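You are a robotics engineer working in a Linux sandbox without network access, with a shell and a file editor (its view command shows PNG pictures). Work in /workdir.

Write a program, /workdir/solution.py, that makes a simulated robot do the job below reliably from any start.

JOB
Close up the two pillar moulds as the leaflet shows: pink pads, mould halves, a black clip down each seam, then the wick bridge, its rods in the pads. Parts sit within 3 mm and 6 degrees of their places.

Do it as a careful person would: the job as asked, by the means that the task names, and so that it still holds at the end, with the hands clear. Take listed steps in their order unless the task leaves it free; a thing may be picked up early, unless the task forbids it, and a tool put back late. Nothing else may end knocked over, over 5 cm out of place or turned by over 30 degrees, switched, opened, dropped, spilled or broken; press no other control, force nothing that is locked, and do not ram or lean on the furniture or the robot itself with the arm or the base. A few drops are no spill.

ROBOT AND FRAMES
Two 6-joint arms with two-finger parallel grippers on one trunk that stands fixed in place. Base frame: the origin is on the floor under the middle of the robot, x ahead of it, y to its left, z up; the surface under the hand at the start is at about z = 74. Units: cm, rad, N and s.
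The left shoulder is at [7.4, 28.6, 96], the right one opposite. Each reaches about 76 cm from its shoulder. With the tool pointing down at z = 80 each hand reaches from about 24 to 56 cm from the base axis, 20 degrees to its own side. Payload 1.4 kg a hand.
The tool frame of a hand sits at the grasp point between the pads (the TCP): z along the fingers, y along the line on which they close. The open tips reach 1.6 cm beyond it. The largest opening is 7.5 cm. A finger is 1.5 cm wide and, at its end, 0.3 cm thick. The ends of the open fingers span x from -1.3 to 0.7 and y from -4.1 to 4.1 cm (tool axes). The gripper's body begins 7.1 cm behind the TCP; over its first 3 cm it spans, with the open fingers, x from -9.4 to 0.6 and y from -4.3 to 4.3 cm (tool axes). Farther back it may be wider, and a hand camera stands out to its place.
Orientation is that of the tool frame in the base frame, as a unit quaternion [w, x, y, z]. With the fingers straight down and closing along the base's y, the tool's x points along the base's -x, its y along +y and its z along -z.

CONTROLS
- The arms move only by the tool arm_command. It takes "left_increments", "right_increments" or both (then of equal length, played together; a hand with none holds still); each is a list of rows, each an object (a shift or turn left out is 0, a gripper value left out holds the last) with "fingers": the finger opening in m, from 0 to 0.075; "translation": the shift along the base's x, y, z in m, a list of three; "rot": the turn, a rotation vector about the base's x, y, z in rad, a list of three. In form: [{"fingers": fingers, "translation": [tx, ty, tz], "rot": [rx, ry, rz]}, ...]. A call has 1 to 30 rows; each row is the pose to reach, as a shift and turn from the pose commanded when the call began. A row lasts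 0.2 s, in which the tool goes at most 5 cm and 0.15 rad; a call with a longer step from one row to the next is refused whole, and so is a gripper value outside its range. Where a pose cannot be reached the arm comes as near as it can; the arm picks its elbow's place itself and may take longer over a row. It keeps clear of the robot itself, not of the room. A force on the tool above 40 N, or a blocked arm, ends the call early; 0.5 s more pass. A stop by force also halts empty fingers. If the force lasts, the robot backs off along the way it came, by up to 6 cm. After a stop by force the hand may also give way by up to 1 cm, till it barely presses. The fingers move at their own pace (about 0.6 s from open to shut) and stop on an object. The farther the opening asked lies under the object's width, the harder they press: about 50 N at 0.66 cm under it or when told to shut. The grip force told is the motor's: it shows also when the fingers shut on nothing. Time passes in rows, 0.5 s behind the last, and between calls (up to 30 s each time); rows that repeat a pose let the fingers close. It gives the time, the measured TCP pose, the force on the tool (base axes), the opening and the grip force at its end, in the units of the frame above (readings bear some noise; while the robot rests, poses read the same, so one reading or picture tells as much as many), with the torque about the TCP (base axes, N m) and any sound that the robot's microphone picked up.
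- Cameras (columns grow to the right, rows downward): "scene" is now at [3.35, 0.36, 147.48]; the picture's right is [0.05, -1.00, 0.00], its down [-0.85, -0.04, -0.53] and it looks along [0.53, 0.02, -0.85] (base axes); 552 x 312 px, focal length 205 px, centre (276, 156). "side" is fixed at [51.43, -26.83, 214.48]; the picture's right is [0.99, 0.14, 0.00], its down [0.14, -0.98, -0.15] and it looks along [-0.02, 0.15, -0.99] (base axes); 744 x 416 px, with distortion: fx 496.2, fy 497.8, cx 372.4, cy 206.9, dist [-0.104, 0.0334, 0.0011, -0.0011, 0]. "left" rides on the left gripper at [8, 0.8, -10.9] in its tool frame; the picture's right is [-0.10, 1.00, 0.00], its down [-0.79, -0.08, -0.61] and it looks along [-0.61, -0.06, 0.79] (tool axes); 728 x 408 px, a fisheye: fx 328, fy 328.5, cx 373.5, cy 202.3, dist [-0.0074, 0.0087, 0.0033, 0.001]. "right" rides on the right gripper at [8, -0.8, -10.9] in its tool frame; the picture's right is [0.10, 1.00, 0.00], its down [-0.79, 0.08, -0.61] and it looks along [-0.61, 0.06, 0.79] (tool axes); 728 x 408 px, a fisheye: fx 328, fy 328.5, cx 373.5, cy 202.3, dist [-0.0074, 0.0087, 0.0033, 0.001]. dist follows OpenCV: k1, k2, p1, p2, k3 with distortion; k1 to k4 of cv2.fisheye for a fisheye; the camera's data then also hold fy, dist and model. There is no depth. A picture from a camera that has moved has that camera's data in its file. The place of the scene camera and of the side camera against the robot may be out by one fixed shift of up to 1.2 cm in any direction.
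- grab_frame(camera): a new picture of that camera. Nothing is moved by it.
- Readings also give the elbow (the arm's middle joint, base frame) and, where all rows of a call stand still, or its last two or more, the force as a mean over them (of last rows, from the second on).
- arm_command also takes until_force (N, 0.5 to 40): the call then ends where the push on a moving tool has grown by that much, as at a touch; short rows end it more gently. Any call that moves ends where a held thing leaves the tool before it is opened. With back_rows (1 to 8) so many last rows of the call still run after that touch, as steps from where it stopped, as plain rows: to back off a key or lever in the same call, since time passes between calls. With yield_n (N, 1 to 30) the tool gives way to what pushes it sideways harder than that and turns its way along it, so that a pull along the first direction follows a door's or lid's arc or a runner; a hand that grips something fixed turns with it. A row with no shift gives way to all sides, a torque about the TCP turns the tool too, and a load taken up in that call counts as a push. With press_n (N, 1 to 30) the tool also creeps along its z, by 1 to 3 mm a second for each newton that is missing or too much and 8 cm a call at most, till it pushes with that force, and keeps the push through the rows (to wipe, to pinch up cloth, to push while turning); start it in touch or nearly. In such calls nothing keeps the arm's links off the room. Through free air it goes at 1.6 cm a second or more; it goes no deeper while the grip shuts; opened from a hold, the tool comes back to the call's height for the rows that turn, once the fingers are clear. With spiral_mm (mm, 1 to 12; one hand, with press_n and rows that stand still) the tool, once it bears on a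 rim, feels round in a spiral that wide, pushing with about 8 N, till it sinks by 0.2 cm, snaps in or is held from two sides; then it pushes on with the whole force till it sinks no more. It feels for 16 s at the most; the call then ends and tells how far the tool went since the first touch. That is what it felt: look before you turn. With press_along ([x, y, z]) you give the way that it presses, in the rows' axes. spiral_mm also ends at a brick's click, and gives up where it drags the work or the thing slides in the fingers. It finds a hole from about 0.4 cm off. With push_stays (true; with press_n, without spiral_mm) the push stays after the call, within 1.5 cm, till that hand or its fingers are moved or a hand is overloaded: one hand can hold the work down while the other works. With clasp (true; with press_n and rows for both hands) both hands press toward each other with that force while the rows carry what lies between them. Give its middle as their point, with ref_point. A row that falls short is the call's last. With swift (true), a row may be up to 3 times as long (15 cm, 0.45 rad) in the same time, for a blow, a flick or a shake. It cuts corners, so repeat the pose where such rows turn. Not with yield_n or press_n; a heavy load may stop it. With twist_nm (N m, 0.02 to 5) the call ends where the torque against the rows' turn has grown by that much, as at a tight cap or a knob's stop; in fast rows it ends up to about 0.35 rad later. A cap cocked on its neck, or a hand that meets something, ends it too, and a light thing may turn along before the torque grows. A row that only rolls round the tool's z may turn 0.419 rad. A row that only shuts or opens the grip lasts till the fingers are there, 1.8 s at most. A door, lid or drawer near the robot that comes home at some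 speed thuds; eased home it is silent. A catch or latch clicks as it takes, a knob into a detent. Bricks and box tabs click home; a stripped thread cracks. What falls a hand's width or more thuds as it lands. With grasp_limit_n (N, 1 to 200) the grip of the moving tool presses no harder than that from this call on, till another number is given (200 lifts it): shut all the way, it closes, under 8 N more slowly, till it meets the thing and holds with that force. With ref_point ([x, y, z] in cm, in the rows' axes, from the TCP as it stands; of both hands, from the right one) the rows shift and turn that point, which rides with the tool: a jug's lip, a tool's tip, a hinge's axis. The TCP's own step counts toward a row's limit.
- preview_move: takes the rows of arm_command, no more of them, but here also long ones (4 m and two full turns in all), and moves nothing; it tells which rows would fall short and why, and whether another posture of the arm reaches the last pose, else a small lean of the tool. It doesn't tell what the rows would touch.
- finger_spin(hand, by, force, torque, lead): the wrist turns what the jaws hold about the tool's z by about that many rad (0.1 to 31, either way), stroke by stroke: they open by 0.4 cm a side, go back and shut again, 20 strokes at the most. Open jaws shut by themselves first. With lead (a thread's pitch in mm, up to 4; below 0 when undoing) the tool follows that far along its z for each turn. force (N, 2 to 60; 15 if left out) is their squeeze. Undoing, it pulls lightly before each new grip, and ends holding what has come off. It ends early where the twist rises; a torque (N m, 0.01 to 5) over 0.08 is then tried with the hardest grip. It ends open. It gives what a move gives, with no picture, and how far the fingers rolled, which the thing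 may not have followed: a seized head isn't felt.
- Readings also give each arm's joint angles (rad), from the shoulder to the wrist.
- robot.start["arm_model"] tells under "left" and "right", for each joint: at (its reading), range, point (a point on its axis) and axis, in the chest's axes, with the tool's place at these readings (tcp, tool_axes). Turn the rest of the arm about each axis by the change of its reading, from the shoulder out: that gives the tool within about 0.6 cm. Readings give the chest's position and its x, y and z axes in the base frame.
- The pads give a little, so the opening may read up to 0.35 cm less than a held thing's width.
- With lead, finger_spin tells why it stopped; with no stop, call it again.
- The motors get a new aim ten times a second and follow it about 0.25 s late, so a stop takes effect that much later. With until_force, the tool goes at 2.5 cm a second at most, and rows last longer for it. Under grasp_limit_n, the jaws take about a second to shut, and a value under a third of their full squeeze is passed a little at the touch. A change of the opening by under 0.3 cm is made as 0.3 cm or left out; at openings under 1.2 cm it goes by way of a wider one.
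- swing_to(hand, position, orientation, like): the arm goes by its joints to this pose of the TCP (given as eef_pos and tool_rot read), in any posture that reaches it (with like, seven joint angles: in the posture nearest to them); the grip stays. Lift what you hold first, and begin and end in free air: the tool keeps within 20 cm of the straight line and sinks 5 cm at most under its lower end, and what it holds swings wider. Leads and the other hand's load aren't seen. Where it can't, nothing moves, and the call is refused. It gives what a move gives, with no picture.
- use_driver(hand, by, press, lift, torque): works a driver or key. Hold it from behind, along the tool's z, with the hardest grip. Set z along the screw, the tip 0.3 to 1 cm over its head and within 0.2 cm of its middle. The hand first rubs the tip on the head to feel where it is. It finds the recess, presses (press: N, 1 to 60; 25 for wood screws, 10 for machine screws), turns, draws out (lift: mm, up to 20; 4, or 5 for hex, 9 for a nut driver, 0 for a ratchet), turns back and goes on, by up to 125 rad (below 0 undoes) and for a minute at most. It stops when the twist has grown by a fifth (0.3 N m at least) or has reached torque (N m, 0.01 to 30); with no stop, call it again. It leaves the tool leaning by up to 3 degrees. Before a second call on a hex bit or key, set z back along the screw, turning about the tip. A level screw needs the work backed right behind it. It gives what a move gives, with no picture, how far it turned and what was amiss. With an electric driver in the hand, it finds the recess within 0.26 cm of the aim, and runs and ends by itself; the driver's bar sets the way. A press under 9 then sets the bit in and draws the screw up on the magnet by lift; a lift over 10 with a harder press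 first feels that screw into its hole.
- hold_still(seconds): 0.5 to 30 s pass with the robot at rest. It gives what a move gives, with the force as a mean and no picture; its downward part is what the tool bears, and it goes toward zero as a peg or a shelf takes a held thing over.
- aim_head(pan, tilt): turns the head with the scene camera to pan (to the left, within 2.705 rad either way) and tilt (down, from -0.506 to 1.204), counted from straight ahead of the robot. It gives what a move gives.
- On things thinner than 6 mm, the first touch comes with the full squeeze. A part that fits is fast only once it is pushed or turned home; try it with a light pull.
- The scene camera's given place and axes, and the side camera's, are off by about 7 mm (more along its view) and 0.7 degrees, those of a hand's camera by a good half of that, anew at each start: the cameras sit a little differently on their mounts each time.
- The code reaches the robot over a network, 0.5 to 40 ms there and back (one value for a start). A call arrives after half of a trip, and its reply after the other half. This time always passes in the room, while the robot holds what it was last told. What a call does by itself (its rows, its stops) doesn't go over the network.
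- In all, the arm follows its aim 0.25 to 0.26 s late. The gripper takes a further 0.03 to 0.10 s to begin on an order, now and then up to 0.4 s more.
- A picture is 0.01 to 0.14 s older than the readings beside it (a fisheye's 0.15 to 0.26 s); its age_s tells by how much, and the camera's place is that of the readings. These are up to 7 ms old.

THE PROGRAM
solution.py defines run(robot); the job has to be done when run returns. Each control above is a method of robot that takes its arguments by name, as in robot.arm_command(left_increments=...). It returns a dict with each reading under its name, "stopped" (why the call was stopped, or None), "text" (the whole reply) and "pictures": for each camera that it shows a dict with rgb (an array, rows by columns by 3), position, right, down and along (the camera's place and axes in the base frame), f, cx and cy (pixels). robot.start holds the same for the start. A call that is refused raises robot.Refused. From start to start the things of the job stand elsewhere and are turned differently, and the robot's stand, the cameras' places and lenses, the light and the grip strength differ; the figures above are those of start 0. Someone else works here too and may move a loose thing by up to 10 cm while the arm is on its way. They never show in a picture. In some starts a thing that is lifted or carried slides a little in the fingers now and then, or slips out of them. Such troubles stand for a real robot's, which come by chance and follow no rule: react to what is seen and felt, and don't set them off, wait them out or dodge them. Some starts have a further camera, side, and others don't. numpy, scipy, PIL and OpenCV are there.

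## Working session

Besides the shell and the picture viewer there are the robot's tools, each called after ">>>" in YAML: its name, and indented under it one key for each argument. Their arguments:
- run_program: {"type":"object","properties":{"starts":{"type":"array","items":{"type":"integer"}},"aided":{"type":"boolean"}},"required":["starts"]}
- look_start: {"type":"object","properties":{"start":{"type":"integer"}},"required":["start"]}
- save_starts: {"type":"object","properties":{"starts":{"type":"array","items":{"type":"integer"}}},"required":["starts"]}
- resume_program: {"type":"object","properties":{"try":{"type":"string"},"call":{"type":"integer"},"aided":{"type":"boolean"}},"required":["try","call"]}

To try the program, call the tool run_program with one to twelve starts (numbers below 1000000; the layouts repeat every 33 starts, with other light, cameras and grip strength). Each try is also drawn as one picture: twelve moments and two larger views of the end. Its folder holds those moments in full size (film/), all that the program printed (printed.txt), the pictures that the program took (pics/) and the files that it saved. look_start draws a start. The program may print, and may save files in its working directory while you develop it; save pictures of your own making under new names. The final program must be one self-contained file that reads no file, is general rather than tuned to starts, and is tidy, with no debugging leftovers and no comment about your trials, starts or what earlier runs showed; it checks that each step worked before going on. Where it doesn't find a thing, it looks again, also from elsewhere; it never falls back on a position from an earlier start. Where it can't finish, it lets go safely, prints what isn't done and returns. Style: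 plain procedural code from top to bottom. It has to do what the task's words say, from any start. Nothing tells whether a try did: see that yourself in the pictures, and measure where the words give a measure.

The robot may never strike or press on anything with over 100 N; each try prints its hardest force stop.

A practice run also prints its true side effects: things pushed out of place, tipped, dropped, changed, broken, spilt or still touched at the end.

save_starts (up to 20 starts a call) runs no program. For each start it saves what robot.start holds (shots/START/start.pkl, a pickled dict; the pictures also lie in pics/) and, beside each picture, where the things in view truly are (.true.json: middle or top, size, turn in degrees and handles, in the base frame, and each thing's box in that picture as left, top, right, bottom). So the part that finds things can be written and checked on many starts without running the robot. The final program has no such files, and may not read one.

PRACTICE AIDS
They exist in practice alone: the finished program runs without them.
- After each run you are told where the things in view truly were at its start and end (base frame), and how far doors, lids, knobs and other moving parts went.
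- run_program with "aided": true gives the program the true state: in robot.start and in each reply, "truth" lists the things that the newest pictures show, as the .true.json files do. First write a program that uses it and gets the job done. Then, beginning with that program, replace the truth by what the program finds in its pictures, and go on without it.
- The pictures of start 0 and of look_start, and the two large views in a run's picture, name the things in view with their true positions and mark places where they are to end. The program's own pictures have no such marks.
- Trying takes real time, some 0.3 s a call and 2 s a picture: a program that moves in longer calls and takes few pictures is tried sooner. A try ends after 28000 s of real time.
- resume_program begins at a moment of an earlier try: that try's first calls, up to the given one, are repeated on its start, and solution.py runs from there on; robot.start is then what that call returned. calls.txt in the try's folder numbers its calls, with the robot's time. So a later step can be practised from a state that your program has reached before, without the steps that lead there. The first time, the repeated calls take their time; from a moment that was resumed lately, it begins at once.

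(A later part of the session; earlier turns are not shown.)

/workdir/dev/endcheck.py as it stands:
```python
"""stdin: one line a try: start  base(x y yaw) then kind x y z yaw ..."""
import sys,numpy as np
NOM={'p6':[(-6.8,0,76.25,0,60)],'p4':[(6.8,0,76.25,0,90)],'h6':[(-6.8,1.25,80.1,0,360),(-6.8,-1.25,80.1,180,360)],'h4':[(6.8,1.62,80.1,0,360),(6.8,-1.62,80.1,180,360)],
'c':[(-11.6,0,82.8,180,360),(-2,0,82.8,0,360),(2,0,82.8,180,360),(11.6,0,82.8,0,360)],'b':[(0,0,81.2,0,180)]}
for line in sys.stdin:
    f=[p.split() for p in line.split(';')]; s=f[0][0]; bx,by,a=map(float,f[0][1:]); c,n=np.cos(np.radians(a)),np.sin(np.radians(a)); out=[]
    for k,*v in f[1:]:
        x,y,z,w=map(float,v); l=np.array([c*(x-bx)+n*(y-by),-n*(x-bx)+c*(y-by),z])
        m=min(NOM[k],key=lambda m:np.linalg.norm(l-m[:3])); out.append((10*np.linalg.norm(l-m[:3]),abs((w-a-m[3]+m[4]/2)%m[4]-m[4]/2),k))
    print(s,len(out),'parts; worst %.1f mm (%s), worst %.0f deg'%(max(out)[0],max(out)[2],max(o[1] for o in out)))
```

>>> run_program:
  starts: [112,113,114,115,116,117,118,119,120,121,122,123]

```text
start 112: the program ran to its end; ended at 719 s after 453 calls; force stops 0; side effects: none; picture: runs/020_start112/film.png
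truly, at the start (base frame, cm): pillar mould base middle [42.6, -4.6, 75.2], turned 35.0 degrees; six-sided floor pad middle [43.1, 12.7, 75.2], turned 107.0 degrees; six-sided mould half middle [53.3, 15.7, 78.5], turned -162.0 degrees; six-sided mould half middle [53.0, 30.8, 78.5], turned 42.0 degrees; square floor pad middle [41.6, -36.0, 75.2], turned 85.0 degrees; square mould half middle [40.5, -23.7, 78.5], turned -176.0 degrees; square mould half middle [63.6, -35.1, 78.5], turned 48.0 degrees; seam clip middle [29.9, -28.6, 76.2], turned 166.0 degrees; seam clip middle [29.2, -56.7, 76.2], turned -178.0 degrees; seam clip middle [52.5, -25.9, 76.2], turned -154.0 degrees; seam clip middle [47.4, -42.0, 76.2], turned -59.0 degrees; wick bridge middle [34.3, 29.7, 79.7], turned 20.0 degrees; rod block middle [34.3, 29.6, 76.0], turned 20.0 degrees; leaflet middle [73.1, -4.9, 87.3], turned -88.0 degrees
truly, at the end (base frame, cm): pillar mould base middle [42.6, -4.6, 75.2], turned 35.0 degrees; six-sided floor pad middle [37.0, -8.5, 76.2], turned -85.0 degrees; six-sided mould half middle [36.3, -7.5, 80.1], turned 35.0 degrees; six-sided mould half middle [37.7, -9.6, 80.1], turned -145.0 degrees; square floor pad middle [48.2, -0.7, 76.2], turned 35.0 degrees; square mould half middle [47.2, 0.6, 80.1], turned 35.0 degrees; square mould half middle [49.1, -2.0, 80.1], turned -145.0 degrees; seam clip middle [44.3, -3.5, 82.8], turned -145.0 degrees; seam clip middle [52.2, 2.1, 82.8], turned 35.0 degrees; seam clip middle [41.0, -5.8, 82.8], turned 35.0 degrees; seam clip middle [33.1, -11.4, 82.8], turned -144.0 degrees; wick bridge middle [42.5, -4.6, 81.2], turned -145.0 degrees; rod block middle [34.3, 29.6, 76.0], turned 20.0 degrees
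Both moulds are closed up.

start 113: the program ran to its end; ended at 542 s after 348 calls; force stops 0; side effects: none; picture: runs/020_start113/film.png
truly, at the start (base frame, cm): pillar mould base middle [35.0, 7.3, 75.2], turned 131.0 degrees; six-sided floor pad middle [27.1, 26.0, 75.2], turned 60.0 degrees; six-sided mould half middle [52.7, 9.3, 78.5], turned -112.0 degrees; six-sided mould half middle [50.5, 31.9, 78.5], turned 121.0 degrees; square floor pad middle [53.0, -17.4, 75.2], turned 160.0 degrees; square mould half middle [36.1, -15.9, 78.5], turned 36.0 degrees; square mould half middle [24.2, -25.3, 78.5], turned 164.0 degrees; seam clip middle [51.3, -4.7, 76.2], turned 115.0 degrees; seam clip middle [45.1, -31.7, 76.2], turned -6.0 degrees; seam clip middle [50.9, 1.0, 76.2], turned -175.0 degrees; seam clip middle [36.9, -22.8, 76.2], turned 166.0 degrees; wick bridge middle [44.1, 41.6, 79.7], turned -2.0 degrees; rod block middle [44.1, 41.5, 76.0], turned -2.0 degrees; leaflet middle [68.8, 3.5, 87.3], turned -91.0 degrees
truly, at the end (base frame, cm): pillar mould base middle [35.0, 7.3, 75.2], turned 131.0 degrees; six-sided floor pad middle [39.5, 2.2, 76.2], turned -49.0 degrees; six-sided mould half middle [38.6, 1.4, 80.1], turned 131.0 degrees; six-sided mould half middle [40.4, 3.0, 80.1], turned -49.0 degrees; square floor pad middle [30.5, 12.4, 76.2], turned 131.0 degrees; square mould half middle [29.3, 11.3, 80.1], turned 131.0 degrees; square mould half middle [31.7, 13.4, 80.1], turned -49.0 degrees; seam clip middle [33.6, 8.7, 82.8], turned -49.0 degrees; seam clip middle [42.7, -1.4, 82.8], turned -49.0 degrees; seam clip middle [36.3, 5.8, 82.8], turned 131.0 degrees; seam clip middle [27.3,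 16.0, 82.8], turned 131.0 degrees; wick bridge middle [34.9, 7.4, 81.2], turned -48.0 degrees; rod block middle [44.1, 41.5, 76.0], turned -2.0 degrees
Both moulds are closed up.

start 114: the program ran to its end; ended at 534 s after 350 calls; force stops 0; side effects: none; picture: runs/020_start114/film.png
truly, at the start (base frame, cm): pillar mould base middle [33.5, -5.5, 75.2], turned -97.0 degrees; six-sided floor pad middle [47.0, 21.8, 75.2], turned -173.0 degrees; six-sided mould half middle [54.6, 7.1, 78.5], turned 74.0 degrees; six-sided mould half middle [36.5, 23.3, 78.5], turned 166.0 degrees; square floor pad middle [47.3, 9.2, 75.2], turned -7.0 degrees; square mould half middle [59.4, -30.9, 78.5], turned -24.0 degrees; square mould half middle [38.5, -33.7, 78.5], turned -178.0 degrees; seam clip middle [26.5, -50.5, 76.2], turned -134.0 degrees; seam clip middle [28.2, -30.8, 76.2], turned 8.0 degrees; seam clip middle [55.5, -5.9, 76.2], turned 61.0 degrees; seam clip middle [42.5, -22.6, 76.2], turned -68.0 degrees; wick bridge middle [41.3, 35.1, 79.7], turned 25.0 degrees; rod block middle [41.4, 35.0, 76.0], turned 25.0 degrees; leaflet middle [70.1, 0.7, 87.3], turned -93.0 degrees
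truly, at the end (base frame, cm): pillar mould base middle [33.5, -5.5, 75.2], turned -97.0 degrees; six-sided floor pad middle [34.4, 1.2, 76.2], turned 83.0 degrees; six-sided mould half middle [35.6, 1.0, 80.1], turned -97.0 degrees; six-sided mould half middle [33.2, 1.3, 80.1], turned 83.0 degrees; square floor pad middle [32.7, -12.3, 76.2], turned -7.0 degrees; square mould half middle [31.0, -12.1, 80.1], turned 83.0 degrees; square mould half middle [34.2, -12.5, 80.1], turned -97.0 degrees; seam clip middle [35.1, 5.9, 82.8], turned 82.0 degrees; seam clip middle [32.0, -17.1, 82.8], turned -97.0 degrees; seam clip middle [33.3, -7.6, 82.8], turned 83.0 degrees; seam clip middle [33.8, -3.7, 82.8], turned -97.0 degrees; wick bridge middle [33.6, -5.6, 81.2], turned -97.0 degrees; rod block middle [41.3, 35.0, 76.0], turned 25.0 degrees
Both moulds are closed up.

start 115: the program ran to its end; ended at 656 s after 418 calls; force stops 0; side effects: none; picture: runs/020_start115/film.png
truly, at the start (base frame, cm): pillar mould base middle [47.2, 24.4, 75.2], turned -74.0 degrees; six-sided floor pad middle [30.9, 42.9, 75.2], turned -88.0 degrees; six-sided mould half middle [46.2, 45.5, 78.5], turned 155.0 degrees; six-sided mould half middle [62.0, 30.3, 78.5], turned -109.0 degrees; square floor pad middle [32.5, -12.1, 75.2], turned -66.0 degrees; square mould half middle [31.0, 24.6, 78.5], turned -125.0 degrees; square mould half middle [41.9, -25.9, 78.5], turned -44.0 degrees; seam clip middle [55.2, 5.8, 76.2], turned 110.0 degrees; seam clip middle [49.2, -6.2, 76.2], turned -33.0 degrees; seam clip middle [55.3, -9.0, 76.2], turned 68.0 degrees; seam clip middle [52.8, -14.0, 76.2], turned 128.0 degrees; wick bridge middle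 [49.8, 59.7, 79.7], turned -19.0 degrees; rod block middle [49.8, 59.6, 76.0], turned -19.0 degrees; leaflet middle [76.7, 26.3, 87.3], turned -89.0 degrees
truly, at the end (base frame, cm): pillar mould base middle [47.2, 24.4, 75.2], turned -74.0 degrees; six-sided floor pad middle [45.3, 30.9, 76.2], turned 106.0 degrees; six-sided mould half middle [44.1, 30.5, 80.1], turned 106.0 degrees; six-sided mould half middle [46.5, 31.2, 80.1], turned -74.0 degrees; square mould half middle [50.7, 18.2, 80.1], turned -74.0 degrees; square mould half middle [47.6, 17.3, 80.1], turned 106.0 degrees; seam clip middle [47.8, 22.3, 82.8], turned 106.0 degrees; seam clip middle [46.7, 26.2, 82.8], turned -74.0 degrees; seam clip middle [44.0, 35.5, 82.8], turned 106.0 degrees; seam clip middle [50.5, 13.2, 82.8], turned -73.0 degrees; wick bridge middle [47.2, 24.3, 81.2], turned -74.0 degrees; rod block middle [49.8, 59.5, 76.0], turned -19.0 degrees
Both moulds are closed up.

start 116: the program ran to its end; ended at 653 s after 423 calls; force stops 0; side effects: none; picture: runs/020_start116/film.png
truly, at the start (base frame, cm): pillar mould base middle [44.9, -4.1, 75.2], turned 1.0 degrees; six-sided floor pad middle [53.4, 15.7, 75.2], turned -11.0 degrees; six-sided mould half middle [65.8, 8.4, 78.5], turned -70.0 degrees; six-sided mould half middle [53.4, 24.3, 78.5], turned 162.0 degrees; square floor pad middle [67.0, -19.9, 75.2], turned 157.0 degrees; square mould half middle [47.5, -27.3, 78.5], turned 110.0 degrees; square mould half middle [36.4, -38.3, 78.5], turned 143.0 degrees; seam clip middle [53.2, -25.8, 76.2], turned 89.0 degrees; seam clip middle [63.2, -28.8, 76.2], turned -25.0 degrees; seam clip middle [48.1, -13.5, 76.2], turned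 -69.0 degrees; seam clip middle [32.7, -27.8, 76.2], turned 85.0 degrees; wick bridge middle [51.7, 44.9, 79.7], turned 28.0 degrees; rod block middle [51.7, 44.8, 76.0], turned 28.0 degrees
truly, at the end (base frame, cm): pillar mould base middle [44.9, -4.1, 75.2], turned 1.0 degrees; six-sided floor pad middle [38.1, -4.3, 76.2], turned 60.0 degrees; six-sided mould half middle [38.1, -3.0, 80.1], turned 0.0 degrees; six-sided mould half middle [38.1, -5.5, 80.1], turned -180.0 degrees; square floor pad middle [51.7, -4.1, 76.2], turned 91.0 degrees; square mould half middle [51.7, -2.4, 80.1], turned 1.0 degrees; square mould half middle [51.8, -5.7, 80.1], turned -179.0 degrees; seam clip middle [56.6, -4.0, 82.8], turned 0.0 degrees; seam clip middle [33.4, -4.3, 82.8], turned -179.0 degrees; seam clip middle [42.9, -4.3, 82.8], turned 0.0 degrees; seam clip middle [46.9, -4.2, 82.8], turned -179.0 degrees; wick bridge middle [45.0, -4.2, 81.2], turned 1.0 degrees; rod block middle [51.7, 44.8, 76.0], turned 28.0 degrees
six-sided mould's inner clip: it doesn't sit right
Both moulds are closed up.

start 117: the program ran to its end; ended at 634 s after 399 calls; force stops 0; side effects: none; picture: runs/020_start117/film.png
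truly, at the start (base frame, cm): pillar mould base middle [48.4, 7.5, 75.2], turned -92.0 degrees; six-sided floor pad middle [35.1, 8.6, 75.2], turned -116.0 degrees; six-sided mould half middle [53.8, -14.4, 78.5], turned -65.0 degrees; six-sided mould half middle [55.1, 45.6, 78.5], turned -166.0 degrees; square floor pad middle [61.1, 9.2, 75.2], turned 44.0 degrees; square mould half middle [37.1, -13.9, 78.5], turned 147.0 degrees; square mould half middle [58.0, -27.7, 78.5], turned 98.0 degrees; seam clip middle [40.0, -22.7, 76.2], turned -9.0 degrees; seam clip middle [49.7, -23.8, 76.2], turned 167.0 degrees; seam clip middle [48.9, -38.1, 76.2], turned 156.0 degrees; seam clip middle [51.5, -43.9, 76.2], turned 82.0 degrees; wick bridge middle [47.7, 32.6, 79.7], turned 9.0 degrees; rod block middle [47.7, 32.5, 76.0], turned 9.0 degrees
truly, at the end (base frame, cm): pillar mould base middle [48.4, 7.5, 75.2], turned -92.0 degrees; six-sided floor pad middle [48.6, 14.2, 76.2], turned -31.0 degrees; six-sided mould half middle [49.9, 14.2, 80.1], turned -91.0 degrees; six-sided mould half middle [47.4, 14.3, 80.1], turned 89.0 degrees; square floor pad middle [48.2, 0.6, 76.2], turned 88.0 degrees; square mould half middle [49.9, 0.6, 80.1], turned -91.0 degrees; square mould half middle [46.6, 0.7, 80.1], turned 89.0 degrees; seam clip middle [48.6, 9.4, 82.8], turned -91.0 degrees; seam clip middle [48.4, 5.4, 82.8], turned 89.0 degrees; seam clip middle [48.7, 19.0, 82.8], turned 89.0 degrees; seam clip middle [48.2, -4.2, 82.8], turned -91.0 degrees; wick bridge middle [48.6, 7.3, 81.3], turned -92.0 degrees; rod block middle [47.7, 32.5, 76.0], turned 9.0 degrees
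Both moulds are closed up.

start 118: the program ran to its end; ended at 636 s after 395 calls; force stops 0; side effects: none; picture: runs/020_start118/film.png
truly, at the start (base frame, cm): pillar mould base middle [52.0, 5.1, 75.2], turned -98.0 degrees; six-sided floor pad middle [38.0, 20.4, 75.2], turned -10.0 degrees; six-sided mould half middle [42.8, 32.4, 78.5], turned 87.0 degrees; six-sided mould half middle [52.9, 27.0, 78.5], turned 142.0 degrees; square floor pad middle [34.4, 3.9, 75.2], turned -121.0 degrees; square mould half middle [52.9, -37.7, 78.5], turned 123.0 degrees; square mould half middle [45.1, -14.2, 78.5], turned -173.0 degrees; seam clip middle [53.0, -20.3, 76.2], turned 127.0 degrees; seam clip middle [43.3, -24.8, 76.2], turned 140.0 degrees; seam clip middle [38.2, -24.2, 76.2], turned -18.0 degrees; seam clip middle [64.3, -19.6, 76.2], turned -159.0 degrees; wick bridge middle [54.3, 44.5, 79.7], turned 2.0 degrees; rod block middle [54.3, 44.4, 76.0], turned 2.0 degrees
truly, at the end (base frame, cm): pillar mould base middle [52.0, 5.1, 75.2], turned -98.0 degrees; six-sided floor pad middle [53.0, 11.8, 76.2], turned -99.0 degrees; six-sided mould half middle [51.8, 12.0, 80.1], turned 81.0 degrees; six-sided mould half middle [54.2, 11.6, 80.1], turned -99.0 degrees; square floor pad middle [51.0, -1.6, 76.2], turned -99.0 degrees; square mould half middle [49.4, -1.3, 80.1], turned 81.0 degrees; square mould half middle [52.6, -1.8, 80.1], turned -99.0 degrees; seam clip middle [52.3, 7.0, 82.8], turned -98.0 degrees; seam clip middle [53.8, 16.5, 82.8], turned 81.0 degrees; seam clip middle [50.3, -6.4, 82.8], turned -99.0 degrees; seam clip middle [51.7, 3.2, 82.8], turned 81.0 degrees; wick bridge middle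 [52.0, 5.0, 81.2], turned -99.0 degrees; rod block middle [54.2, 44.4, 76.0], turned 2.0 degrees
Both moulds are closed up.

start 119: the program ran to its end; ended at 531 s after 341 calls; force stops 0; side effects: none; picture: runs/020_start119/film.png
truly, at the start (base frame, cm): pillar mould base middle [40.8, -9.3, 75.2], turned -93.0 degrees; six-sided floor pad middle [26.1, -19.9, 75.2], turned -136.0 degrees; six-sided mould half middle [53.5, -2.3, 78.5], turned -120.0 degrees; six-sided mould half middle [52.1, 15.1, 78.5], turned 6.0 degrees; square floor pad middle [55.0, -46.9, 75.2], turned 118.0 degrees; square mould half middle [32.8, -34.3, 78.5], turned -115.0 degrees; square mould half middle [51.1, -20.4, 78.5], turned 93.0 degrees; seam clip middle [24.8, -43.6, 76.2], turned -33.0 degrees; seam clip middle [26.4, -32.2, 76.2], turned -23.0 degrees; seam clip middle [41.2, -33.8, 76.2], turned -163.0 degrees; seam clip middle [22.9, -48.9, 76.2], turned 61.0 degrees; wick bridge middle [46.4, 27.5, 79.7], turned 12.0 degrees; rod block middle [46.4, 27.4, 76.0], turned 12.0 degrees
truly, at the end (base frame, cm): pillar mould base middle [40.8, -9.3, 75.2], turned -93.0 degrees; six-sided floor pad middle [41.1, -2.5, 76.2], turned 27.0 degrees; six-sided mould half middle [42.3, -2.6, 80.1], turned -93.0 degrees; six-sided mould half middle [39.8, -2.5, 80.1], turned 87.0 degrees; square floor pad middle [40.4, -16.2, 76.2], turned 177.0 degrees; square mould half middle [38.8, -16.0, 80.1], turned 87.0 degrees; square mould half middle [42.1, -16.2, 80.1], turned -93.0 degrees; seam clip middle [41.4, 2.2, 82.8], turned 87.0 degrees; seam clip middle [40.7, -11.3, 82.8], turned 87.0 degrees; seam clip middle [40.9, -7.4,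 82.8], turned -92.0 degrees; seam clip middle [40.2, -21.0, 82.8], turned -93.0 degrees; wick bridge middle [40.7, -9.5, 81.3], turned -93.0 degrees; rod block middle [46.3, 27.4, 76.0], turned 12.0 degrees
Both moulds are closed up.

start 120: the program ran to its end; ended at 592 s after 389 calls; force stops 0; side effects: none; picture: runs/020_start120/film.png
truly, at the start (base frame, cm): pillar mould base middle [45.6, 5.4, 75.2], turned -78.0 degrees; six-sided floor pad middle [47.3, 28.2, 75.2], turned 82.0 degrees; six-sided mould half middle [34.6, 28.8, 78.5], turned -162.0 degrees; six-sided mould half middle [64.7, -1.3, 78.5], turned 60.0 degrees; square floor pad middle [39.0, -15.0, 75.2], turned 104.0 degrees; square mould half middle [52.3, -18.2, 78.5], turned -169.0 degrees; square mould half middle [42.0, -35.1, 78.5], turned 78.0 degrees; seam clip middle [60.0, -10.3, 76.2], turned -166.0 degrees; seam clip middle [58.9, -29.0, 76.2], turned 116.0 degrees; seam clip middle [35.7, -21.8, 76.2], turned -109.0 degrees; seam clip middle [54.5, -24.3, 76.2], turned -43.0 degrees; wick bridge middle [51.8, 40.0, 79.7], turned 4.0 degrees
truly, at the end (base frame, cm): pillar mould base middle [45.6, 5.4, 75.2], turned -78.0 degrees; six-sided floor pad middle [44.1, 12.0, 76.2], turned 103.0 degrees; six-sided mould half middle [45.4, 12.3, 80.1], turned -77.0 degrees; six-sided mould half middle [42.9, 11.7, 80.1], turned 103.0 degrees; square floor pad middle [47.0, -1.3, 76.2], turned -168.0 degrees; square mould half middle [48.6, -1.0, 80.1], turned -78.0 degrees; square mould half middle [45.4, -1.6, 80.1], turned 102.0 degrees; seam clip middle [43.1, 16.7, 82.8], turned 103.0 degrees; seam clip middle [48.0, -5.9, 82.8],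 turned -78.0 degrees; seam clip middle [45.2, 7.4, 82.8], turned -77.0 degrees; seam clip middle [46.1, 3.4, 82.8], turned 102.0 degrees; wick bridge middle [45.5, 5.4, 81.2], turned -78.0 degrees; rod block middle [51.8, 39.9, 76.0], turned 4.0 degrees
Both moulds are closed up.

start 121: the program ran to its end; ended at 634 s after 380 calls; force stops 0; side effects: none; picture: runs/020_start121/film.png
truly, at the start (base frame, cm): pillar mould base middle [31.6, 5.9, 75.2], turned 96.0 degrees; six-sided floor pad middle [24.9, 31.2, 75.2], turned 26.0 degrees; six-sided mould half middle [39.4, 31.3, 78.5], turned -28.0 degrees; six-sided mould half middle [52.3, 4.9, 78.5], turned 101.0 degrees; square floor pad middle [44.9, 1.7, 75.2], turned -94.0 degrees; square mould half middle [55.6, -18.7, 78.5], turned 142.0 degrees; square mould half middle [30.7, -20.3, 78.5], turned 32.0 degrees; seam clip middle [45.3, -12.3, 76.2], turned 94.0 degrees; seam clip middle [20.6, -12.0, 76.2], turned -15.0 degrees; seam clip middle [44.7, -29.7, 76.2], turned 74.0 degrees; seam clip middle [53.6, -39.6, 76.2], turned 51.0 degrees; wick bridge middle [34.1, 43.6, 79.7], turned 23.0 degrees; rod block middle [34.2, 43.5, 76.0], turned 23.0 degrees; yellow square pillar middle [74.0, -29.0, 77.6], turned -39.0 degrees
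truly, at the end (base frame, cm): pillar mould base middle [31.6, 5.9, 75.2], turned 96.0 degrees; six-sided floor pad middle [32.4, -0.9, 76.2], turned 37.0 degrees; six-sided mould half middle [33.6, -0.8, 80.1], turned -83.0 degrees; six-sided mould half middle [31.1, -1.1, 80.1], turned 97.0 degrees; square floor pad middle [30.8, 12.6, 76.2], turned -84.0 degrees; square mould half middle [32.4, 12.7, 80.1], turned -84.0 degrees; square mould half middle [29.2, 12.4, 80.1], turned 96.0 degrees; seam clip middle [31.4, 7.7, 82.8], turned -84.0 degrees; seam clip middle [31.8, 3.8, 82.8], turned 97.0 degrees; seam clip middle [33.0, -5.8, 82.8], turned -83.0 degrees; seam clip middle [30.3, 17.4, 82.8], turned 96.0 degrees; wick bridge middle [31.5, 5.8, 81.2], turned -83.0 degrees; rod block middle [34.1, 43.5, 76.0], turned 23.0 degrees
wick bridge: stopped in row 7 (left hand): the held thing left the tool; the commanded pose is now the measured one
wick bridge: the part slipped out of the fingers
Both moulds are closed up.

start 122: the program ran to its end; ended at 603 s after 370 calls; force stops 0; side effects: none; picture: runs/020_start122/film.png
truly, at the start (base frame, cm): pillar mould base middle [41.7, 3.6, 75.2], turned -93.0 degrees; six-sided floor pad middle [29.5, 0.1, 75.2], turned 154.0 degrees; six-sided mould half middle [54.5, -6.3, 78.5], turned -94.0 degrees; six-sided mould half middle [54.7, 11.0, 78.5], turned 32.0 degrees; square floor pad middle [40.4, -15.4, 75.2], turned 93.0 degrees; square mould half middle [32.1, -27.7, 78.5], turned 109.0 degrees; square mould half middle [52.0, -15.5, 78.5], turned 17.0 degrees; seam clip middle [34.7, -19.2, 76.2], turned -69.0 degrees; seam clip middle [30.7, -13.8, 76.2],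 turned -128.0 degrees; seam clip middle [60.4, -4.3, 76.2], turned -179.0 degrees; seam clip middle [53.9, -32.9, 76.2], turned 123.0 degrees; wick bridge middle [38.0, 40.9, 79.7], turned -25.0 degrees; rod block middle [37.9, 40.8, 76.0], turned -25.0 degrees
truly, at the end (base frame, cm): pillar mould base middle [41.7, 3.6, 75.2], turned -93.0 degrees; six-sided floor pad middle [42.0, 10.5, 76.2], turned -153.0 degrees; six-sided mould half middle [40.8, 10.5, 80.1], turned 87.0 degrees; six-sided mould half middle [43.3, 10.4, 80.1], turned -93.0 degrees; square floor pad middle [41.4, -3.1, 76.2], turned 177.0 degrees; square mould half middle [39.7, -3.1, 80.1], turned 87.0 degrees; square mould half middle [43.0, -3.3, 80.1], turned -93.0 degrees; seam clip middle [41.7, 1.6, 82.8], turned 88.0 degrees; seam clip middle [41.8, 5.7, 82.8], turned -93.0 degrees; seam clip middle [42.3, 15.2, 82.8], turned 87.0 degrees; seam clip middle [41.2, -8.1, 82.8], turned -93.0 degrees; wick bridge middle [41.7, 3.7, 81.2], turned -93.0 degrees; rod block middle [37.9, 40.8, 76.0], turned -25.0 degrees
Both moulds are closed up.

start 123: the program ran to its end; ended at 594 s after 380 calls; force stops 0; side effects: none; picture: runs/020_start123/film.png
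truly, at the start (base frame, cm): pillar mould base middle [39.0, 9.3, 75.2], turned -37.0 degrees; six-sided floor pad middle [60.4, 1.6, 75.2], turned 121.0 degrees; six-sided mould half middle [62.7, 26.7, 78.5], turned 86.0 degrees; six-sided mould half middle [33.4, 25.2, 78.5], turned -5.0 degrees; square floor pad middle [43.5, -45.0, 75.2], turned -143.0 degrees; square mould half middle [46.0, -20.0, 78.5], turned -2.0 degrees; square mould half middle [46.5, -29.5, 78.5], turned -40.0 degrees; seam clip middle [51.6, -6.9, 76.2], turned -17.0 degrees; seam clip middle [32.1, -11.7, 76.2], turned -70.0 degrees; seam clip middle [42.7, -15.6, 76.2], turned 89.0 degrees; seam clip middle [53.5, -17.9, 76.2], turned 111.0 degrees; wick bridge middle [36.5, 41.9, 79.7], turned 12.0 degrees; rod block middle [36.5, 41.8, 76.0], turned 12.0 degrees
truly, at the end (base frame, cm): pillar mould base middle [39.0, 9.3, 75.2], turned -37.0 degrees; six-sided floor pad middle [33.5, 13.3, 76.2], turned 84.0 degrees; six-sided mould half middle [32.8, 12.3, 80.1], turned 144.0 degrees; six-sided mould half middle [34.3, 14.3, 80.1], turned -36.0 degrees; square floor pad middle [44.5, 5.2, 76.2], turned 143.0 degrees; square mould half middle [45.5, 6.5, 80.1], turned -37.0 degrees; square mould half middle [43.5, 3.9, 80.1], turned 143.0 degrees; seam clip middle [37.4, 10.4, 82.8], turned -36.0 degrees; seam clip middle [40.6, 8.1, 82.8], turned 144.0 degrees; seam clip middle [29.7, 16.0, 82.8], turned 143.0 degrees; seam clip middle [48.4, 2.3, 82.8], turned -36.0 degrees; wick bridge middle [39.1, 9.1, 81.2], turned -36.0 degrees; rod block middle [36.5, 41.8, 76.0], turned 12.0 degrees
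Both moulds are closed up.
```

```bash
cd /workdir/dev && python endcheck.py <<'E'
112 42.6 -4.6 35;p6 37.0 -8.5 76.2 -85;h6 36.3 -7.5 80.1 35;h6 37.7 -9.6 80.1 -145;p4 48.2 -0.7 76.2 35;h4 47.2 0.6 80.1 35;h4 49.1 -2.0 80.1 -145;c 44.3 -3.5 82.8 -145;c 52.2 2.1 82.8 35;c 41.0 -5.8 82.8 35;c 33.1 -11.4 82.8 -144;b 42.5 -4.6 81.2 -145
113 35.0 7.3 131;p6 39.5 2.2 76.2 -49;h6 38.6 1.4 80.1 131;h6 40.4 3.0 80.1 -49;p4 30.5 12.4 76.2 131;h4 29.3 11.3 80.1 131;h4 31.7 13.4 80.1 -49;c 33.6 8.7 82.8 -49;c 42.7 -1.4 82.8 -49;c 36.3 5.8 82.8 131;c 27.3 16.0 82.8 131;b 34.9 7.4 81.2 -48
114 33.5 -5.5 -97;p6 34.4 1.2 76.2 83;h6 35.6 1.0 80.1 -97;h6 33.2 1.3 80.1 83;p4 32.7 -12.3 76.2 -7;h4 31.0 -12.1 80.1 83;h4 34.2 -12.5 80.1 -97;c 35.1 5.9 82.8 82;c 32.0 -17.1 82.8 -97;c 33.3 -7.6 82.8 83;c 33.8 -3.7 82.8 -97;b 33.6 -5.6 81.2 -97
115 47.2 24.4 -74;p6 45.3 30.9 76.2 106;h6 44.1 30.5 80.1 106;h6 46.5 31.2 80.1 -74;h4 50.7 18.2 80.1 -74;h4 47.6 17.3 80.1 106;c 47.8 22.3 82.8 106;c 46.7 26.2 82.8 -74;c 44.0 35.5 82.8 106;c 50.5 13.2 82.8 -73;b 47.2 24.3 81.2 -74
116 44.9 -4.1 1;p6 38.1 -4.3 76.2 60;h6 38.1 -3.0 80.1 0;h6 38.1 -5.5 80.1 -180;p4 51.7 -4.1 76.2 91;h4 51.7 -2.4 80.1 1;h4 51.8 -5.7 80.1 -179;c 56.6 -4.0 82.8 0;c 33.4 -4.3 82.8 -179;c 42.9 -4.3 82.8 0;c 46.9 -4.2 82.8 -179;b 45.0 -4.2 81.2 1
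117 48.4 7.5 -92;p6 48.6 14.2 76.2 -31;h6 49.9 14.2 80.1 -91;h6 47.4 14.3 80.1 89;p4 48.2 0.6 76.2 88;h4 49.9 0.6 80.1 -91;h4 46.6 0.7 80.1 89;c 48.6 9.4 82.8 -91;c 48.4 5.4 82.8 89;c 48.7 19.0 82.8 89;c 48.2 -4.2 82.8 -91;b 48.6 7.3 81.3 -92
118 52.0 5.1 -98;p6 53.0 11.8 76.2 -99;h6 51.8 12.0 80.1 81;h6 54.2 11.6 80.1 -99;p4 51.0 -1.6 76.2 -99;h4 49.4 -1.3 80.1 81;h4 52.6 -1.8 80.1 -99;c 52.3 7.0 82.8 -98;c 53.8 16.5 82.8 81;c 50.3 -6.4 82.8 -99;c 51.7 3.2 82.8 81;b 52.0 5.0 81.2 -99
119 40.8 -9.3 -93;p6 41.1 -2.5 76.2 27;h6 42.3 -2.6 80.1 -93;h6 39.8 -2.5 80.1 87;p4 40.4 -16.2 76.2 177;h4 38.8 -16.0 80.1 87;h4 42.1 -16.2 80.1 -93;c 41.4 2.2 82.8 87;c 40.7 -11.3 82.8 87;c 40.9 -7.4 82.8 -92;c 40.2 -21.0 82.8 -93;b 40.7 -9.5 81.3 -93
120 45.6 5.4 -78;p6 44.1 12.0 76.2 103;h6 45.4 12.3 80.1 -77;h6 42.9 11.7 80.1 103;p4 47.0 -1.3 76.2 -168;h4 48.6 -1.0 80.1 -78;h4 45.4 -1.6 80.1 102;c 43.1 16.7 82.8 103;c 48.0 -5.9 82.8 -78;c 45.2 7.4 82.8 -77;c 46.1 3.4 82.8 102;b 45.5 5.4 81.2 -78
121 31.6 5.9 96;p6 32.4 -0.9 76.2 37;h6 33.6 -0.8 80.1 -83;h6 31.1 -1.1 80.1 97;p4 30.8 12.6 76.2 -84;h4 32.4 12.7 80.1 -84;h4 29.2 12.4 80.1 96;c 31.4 7.7 82.8 -84;c 31.8 3.8 82.8 97;c 33.0 -5.8 82.8 -83;c 30.3 17.4 82.8 96;b 31.5 5.8 81.2 -83
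122 41.7 3.6 -93;p6 42.0 10.5 76.2 -153;h6 40.8 10.5 80.1 87;h6 43.3 10.4 80.1 -93;p4 41.4 -3.1 76.2 177;h4 39.7 -3.1 80.1 87;h4 43.0 -3.3 80.1 -93;c 41.7 1.6 82.8 88;c 41.8 5.7 82.8 -93;c 42.3 15.2 82.8 87;c 41.2 -8.1 82.8 -93;b 41.7 3.7 81.2 -93
123 39.0 9.3 -37;p6 33.5 13.3 76.2 84;h6 32.8 12.3 80.1 144;h6 34.3 14.3 80.1 -36;p4 44.5 5.2 76.2 143;h4 45.5 6.5 80.1 -37;h4 43.5 3.9 80.1 143;c 37.4 10.4 82.8 -36;c 40.6 8.1 82.8 144;c 29.7 16.0 82.8 143;c 48.4 2.3 82.8 -36;b 39.1 9.1 81.2 -36
E
```

```text
112 11 parts; worst 1.5 mm (c), worst 1 deg
113 11 parts; worst 1.4 mm (b), worst 1 deg
114 11 parts; worst 2.2 mm (c), worst 1 deg
115 10 parts; worst 1.8 mm (c), worst 1 deg
116 11 parts; worst 1.7 mm (c), worst 1 deg
117 11 parts; worst 3.0 mm (b), worst 1 deg
118 11 parts; worst 2.1 mm (c), worst 1 deg
119 11 parts; worst 2.4 mm (b), worst 1 deg
120 11 parts; worst 1.1 mm (p6), worst 1 deg
121 11 parts; worst 2.5 mm (c), worst 1 deg
122 11 parts; worst 1.6 mm (c), worst 1 deg
123 11 parts; worst 2.8 mm (c), worst 1 deg
```

View /workdir/runs/020_start115/film.png

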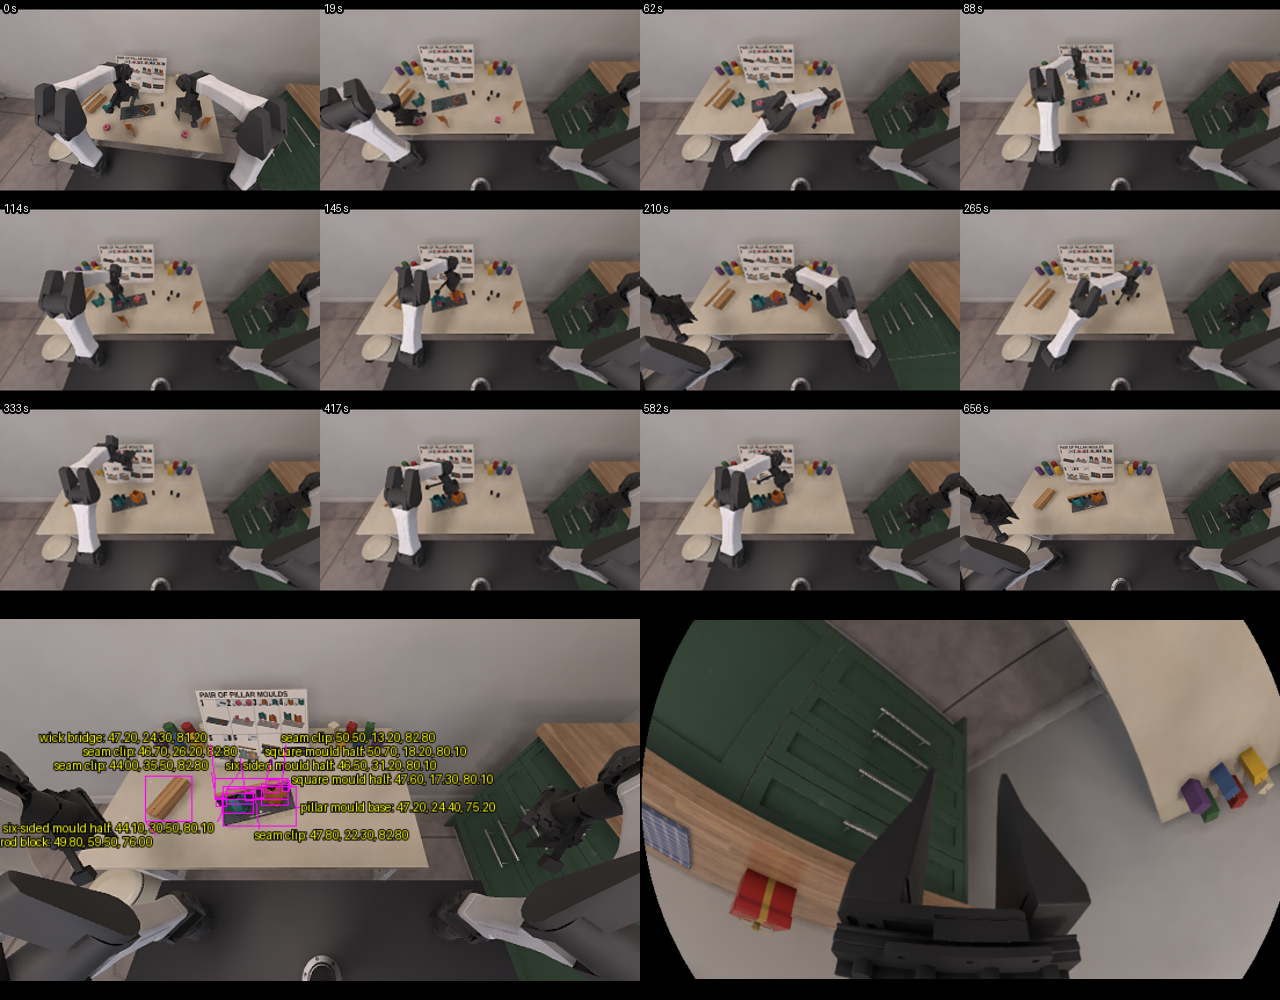

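View /workdir/runs/020_start121/film.png

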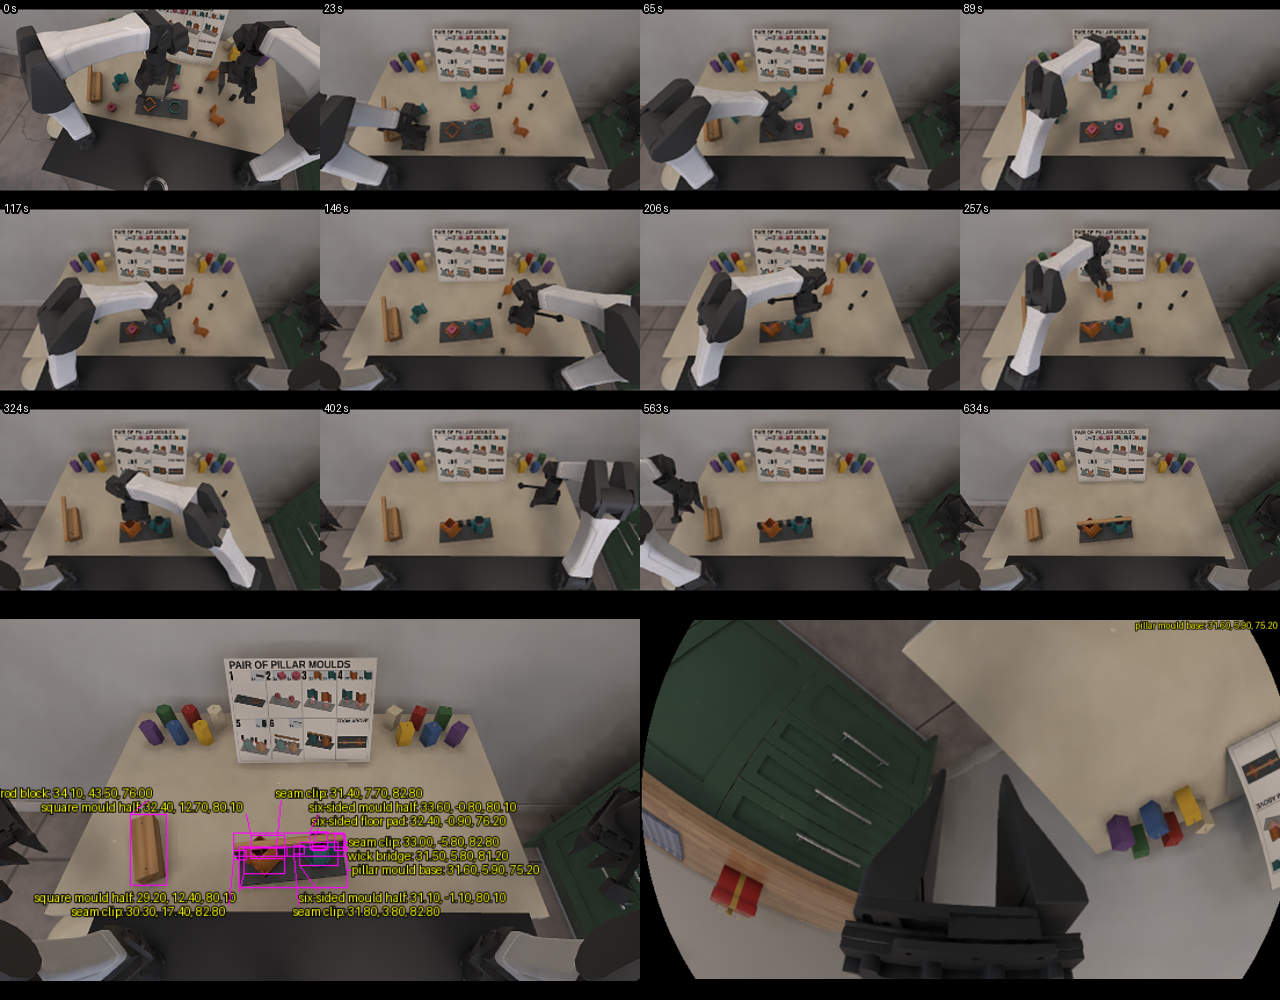

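```bash
cd /workdir && ls runs/020_start117 && ls shots | head -3 && f=$(ls shots/0/pics/*scene*.true.json | head -1) && head -c 900 $f; echo; sed -n 1,140p solution.py
```

```text
calls.txt
film
film.png
pics
printed.txt
solution.py
0
1
10
{"time_s": 0.0, "things": [{"name": "pillar mould base", "centre": [34.8, -3.9, 75.2], "size": [27.0, 11.0, 2.4], "yaw": -94.0, "tilt": 0, "foot_top_z": [74.0, 76.4], "box": [258, 173, 329, 206]}, {"name": "six-sided floor pad", "centre": [50.8, -1.4, 75.2], "size": [5.0, 4.3, 2.5], "yaw": -18.0, "tilt": 0, "foot_top_z": [74.0, 76.5]}, {"name": "six-sided mould half", "centre": [51.0, 13.5, 78.5], "size": [9.4, 2.5, 9.0], "yaw": -123.0, "tilt": 0, "foot_top_z": [74.0, 83.0], "box": [239, 137, 250, 149]}, {"name": "six-sided mould half", "centre": [70.0, 23.0, 78.5], "size": [9.4, 2.5, 9.0], "yaw": -162.0, "tilt": 0, "foot_top_z": [74.0, 83.0]}, {"name": "square floor pad", "centre": [48.0, -43.8, 75.2], "size": [5.5, 5.5, 2.5], "yaw": -21.0, "tilt": 0, "foot_top_z": [74.0, 76.5], "box": [386, 157, 400, 168]}, {"name": "square mould half", "centre": [50.9, -11.7, 78.5], "size": [9.4, 3.2,
"""Close up the two pillar moulds: pads, rear halves, front halves, seam clips, wick bridge.

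Every part has a shape model. The edges of these models are fitted to each picture, and one
Kalman filter keeps the poses of all parts together with the error of each hand's readings.
A part is gripped so that the arm can both pick it up and seat it, and is steered into its
seat by the hand's camera. Units are cm and rad; a pose is a 4 x 4 matrix.
"""
import functools

import cv2
import numpy as np
from scipy.linalg import block_diag
from scipy.ndimage import gaussian_filter
from scipy.optimize import minimize
from scipy.spatial.transform import Rotation

TABLE, STAND_FRONT = 74.0, 16.7
X, Y, Z = np.eye(3)
DEG = np.pi / 180


# ---------------------------------------------------------------- poses

def pose(position=(0, 0, 0), turn=(0, 0, 0)):
    """The pose with this position and rotation vector."""
    T = np.eye(4)
    T[:3, :3] = cv2.Rodrigues(np.array(turn, float))[0]
    T[:3, 3] = position
    return T


def pose_from_axes(position, x, y, z):
    """The pose with this position and, as nearly as can be, these axes."""
    left, _, right = np.linalg.svd(np.column_stack([x, y, z]))
    T = pose(position)
    T[:3, :3] = left @ right
    return T


def inverse(T):
    return np.linalg.inv(T)


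def apply(T, points):
    return np.asarray(points, float) @ T[:3, :3].T + T[:3, 3]


def nudged(T, step):
    """T shifted by step[:3] and turned about its own origin by step[3:]."""
    moved = pose(turn=step[3:]) @ T
    moved[:3, 3] = T[:3, 3] + step[:3]
    return moved


def step_between(start, end):
    """The step that nudges start onto end."""
    turn = Rotation.from_matrix(end[:3, :3] @ start[:3, :3].T).as_rotvec()
    return np.r_[end[:3, 3] - start[:3, 3], turn]


def as_step(T):
    return step_between(np.eye(4), T)


def apart(start, end):
    """Distance and angle between two poses."""
    step = step_between(start, end)
    return np.linalg.norm(step[:3]), np.linalg.norm(step[3:])


def turned_about(T, pivot, turn):
    return pose(pivot, turn) @ pose(-np.asarray(pivot)) @ T


def raised(T, height):
    return pose(Z * height) @ T


def unit(vectors):
    return vectors / (np.linalg.norm(vectors, axis=-1, keepdims=True) + 1e-12)


# ---------------------------------------------------------------- arm kinematics

SIDE = {"left": 1, "right": -1}
SHOULDER = {hand: np.array([6.0, 30.0 * side, 96.0]) for hand, side in SIDE.items()}
SHOULDER_OUT, UPPER_ARM, WRIST_LINK = 2.0, 26.4, 7.4
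FOREARM, FOREARM_BEND = np.hypot(24.5, 6.0), np.arctan2(6.0, 24.5)
WRIST_TO_TCP = np.array([4.4, 0.0, 16.63])
JOINT_LOW = np.array([-2.0, -1.536, 0.035, -1.536, -1.3, -2.059])     # the wrist's yaw is kept short of its dead point
JOINT_HIGH = np.array([2.0, 2.059, 3.054, 1.43, 1.3, 2.059])


def tool_pose(hand, joints):
    """The tool's pose for heading, shoulder, elbow, wrist pitch, wrist yaw and roll."""
    heading, shoulder, elbow, pitch, yaw, roll = joints
    slopes = np.array([shoulder, shoulder + elbow - FOREARM_BEND, shoulder + elbow + pitch])
    links = np.array([UPPER_ARM, FOREARM, WRIST_LINK])
    wrist = pose([SHOULDER_OUT + links @ np.sin(slopes), 0, links @ np.cos(slopes)], Y * slopes[2])
    return (pose(SHOULDER[hand], Z * heading) @ wrist @ pose(turn=X * yaw) @ pose(turn=Z * roll)
            @ pose(WRIST_TO_TCP))


def joint_effects(hand, joints):
    """How the tool moves, in its own axes, when each joint turns."""
    back = inverse(tool_pose(hand, joints))
    return np.column_stack([as_step(back @ tool_pose(hand, joints + 1e-4 * turn)) * 1e4 for turn in np.eye(6)])


def solve_arm(hand, poses, offsets=0.0):
    """Joints for one tool pose or many, and the room left to the arm's limits (below 0: out of reach)."""
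    R = poses[..., :3, :3]
    wrist = poses[..., :3, 3] - R @ WRIST_TO_TCP - SHOULDER[hand]
    heading = np.arctan2(wrist[..., 1], wrist[..., 0])
    cos, sin = np.cos(heading)[..., None], np.sin(heading)[..., None]
    outward = cos * R[..., 0, :] + sin * R[..., 1, :]
    across = cos * R[..., 1, :] - sin * R[..., 0, :]
    slope = np.arctan2(outward[..., 2], R[..., 2, 2]) % (2 * np.pi)
    out = np.hypot(wrist[..., 0], wrist[..., 1]) - SHOULDER_OUT - WRIST_LINK * np.sin(slope)
    up = wrist[..., 2] - WRIST_LINK * np.cos(slope)
    span = np.hypot(out, up)
    bend = np.arccos(np.clip((span ** 2 - UPPER_ARM ** 2 - FOREARM ** 2) / (2 * UPPER_ARM * FOREARM), -1, 1))
    shoulder = np.arctan2(out, up) - np.arctan2(FOREARM * np.sin(bend), UPPER_ARM + FOREARM * np.cos(bend))
    elbow = bend + FOREARM_BEND
    joints = np.stack([heading, shoulder, elbow, slope - shoulder - elbow,
                       -np.arcsin(np.clip(across[..., 2], -1, 1)),
                       np.arctan2(across[..., 0], across[..., 1])], -1) - offsets
    room = np.minimum(joints - JOINT_LOW, JOINT_HIGH - joints).min(-1) - 0.025
    return joints, np.minimum(room, (UPPER_ARM + FOREARM - 0.25 - span) / 20)


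# ---------------------------------------------------------------- shapes of the parts

TEAL, ORANGE, PINK, WOOD, DARK, UNMODELLED, BACKGROUND = range(7)
PLATE_TOP, LEDGE, RIM_TOP = 1.0, 1.6, 2.4
PAD_HEIGHT, HALF_HEIGHT, CLIP_HEIGHT, CLIP_CAP, ROD_LENGTH = 2.5, 9.0, 4.4, 0.4, 9.0
WALL, FLANGE_END, CLIP_OUT = 0.3, 4.7, 4.8
SOCKET_X = {6: -6.8, 4: 6.8}     # the moulds go by their number of sides
APOTHEM = {6: 2.2, 4: 2.0}
MOULD_COLOUR = {6: TEAL, 4: ORANGE}
```

```bash
cd /workdir && grep -n "^def " solution.py | awk -F'[: (]' '{printf "%s:%s ", $1, $3}'; echo; ls dev/src; wc -l dev/src/*
```

```text
24:pose 32:pose_from_axes 40:inverse 44:apply 48:nudged 55:step_between 61:as_step 65:apart 71:turned_about 75:raised 79:unit 94:tool_pose 104:joint_effects 110:solve_arm 147:half_ring 156:swept 164:wall 168:box 172:with_twin 176:face_normals 180:edge_marks 197:surface_points 208:make_shape 219:base_shape 229:pad_shape 235:half_shape 243:clip_shape 251:bridge_pieces 258:gripper_shape 299:spread 307:add_body 317:rows_of 321:cov_of 325:loosen 330:relocate 339:attach 345:in_block 349:store 353:set_loose 358:frame_of 362:place 366:rides_on 370:shape_of 376:middle_of 380:solids 386:things 390:upended 395:underside 399:on_support 406:soft 411:make_view 439:camera_of 443:lens 456:project 460:rays_of 471:on_level 478:in_picture 485:pixels_per_cm 489:sample 493:sample_colours 503:cast 532:pick_rows 536:visible_marks 565:mark_points 573:pixel_motion 589:find_edges 612:rough_fit 638:fine_fit 662:grade 682:table_region 691:in_work_area 695:expected_colours 705:clues_for 718:stray_patches 733:silhouette 746:crops_round 752:standing_at 758:likely_poses 775:unhidden 781:share_in_view 785:share_on_table 793:match_of 797:try_pose 807:over 812:credit 822:best_match 836:search 857:densest_spot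 865:shifted 872:uncovered 882:best_covers 914:allow_for_motion 927:fit_all 936:doubtful 940:forget 949:plainly_gone 954:find_nearby 970:follow_slide 987:track 1018:probe_light 1028:end_contrasts 1036:read_pad 1043:read_clip 1065:square_up 1077:check_still_seated 1088:reconsider 1102:given_pose 1106:take_in 1136:look 1157:note 1168:finger_pose 1172:held_by 1176:arm_errors 1183:joints_for 1189:fingers_at 1194:play 1209:rows_along 1223:command_for 1228:glide 1233:lagging 1238:ease_off 1246:steer 1257:set_fingers 1261:corners_along 1267:lowest_point 1273:first_in_reach 1277:within_reach 1287:upward 1292:way_out 1299:way_up 1308:clear_of_clutter 1314:travel 1326:park 1342:sunk_part 1350:grip_pose 1356:wall_grips 1366:rim_grips 1379:family 1383:grip_width 1387:grips_at 1413:as_table 1418:grip_table 1425:present_hold 1429:gripper_gaps 1442:cloud_of 1446:loose_parts 1450:obstacles 1458:table_gaps 1464:crowding 1478:strain 1488:effort 1494:sharing 1502:spare_places 1518:tried_in_vain 1524:taking_costs 1539:seating_costs 1549:onward_costs 1555:spare_place_plan 1580:plan_move 1618:alike_seats 1630:set_up 1653:depth_in 1657:chart_table 1668:stray_spots 1681:survey 1696:use 1703:peer_at 1724:make_out 1753:look_for 1764:unseated 1768:find 1780:inspect_clip 1790:choose_part 1810:target_pose 1815:fingers_for 1820:check_hold 1829:watch 1839:home_in 1854:withdraw 1865:close_on 1896:draw_out 1912:pick_up 1936:press 1943:hold_out 1950:put_down 1974:push_down 1983:enter_seat 2008:push_home 2024:settle 2036:check_seat 2050:seat_part 2066:open_seats 2070:easiest_place 2078:lay_down 2087:in_the_way 2093:walled_in 2106:set_aside 2114:work_on 2150:attempt 2158:run 
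1_geometry.py
2_shapes.py
3_bodies.py
4_vision.py
5_search.py
6_track.py
7_motion.py
8_plan.py
9_job.py
   131 dev/src/1_geometry.py
   158 dev/src/2_shapes.py
   110 dev/src/3_bodies.py
   270 dev/src/4_vision.py
   228 dev/src/5_search.py
   241 dev/src/6_track.py
   193 dev/src/7_motion.py
   290 dev/src/8_plan.py
   555 dev/src/9_job.py
  2176 total
```

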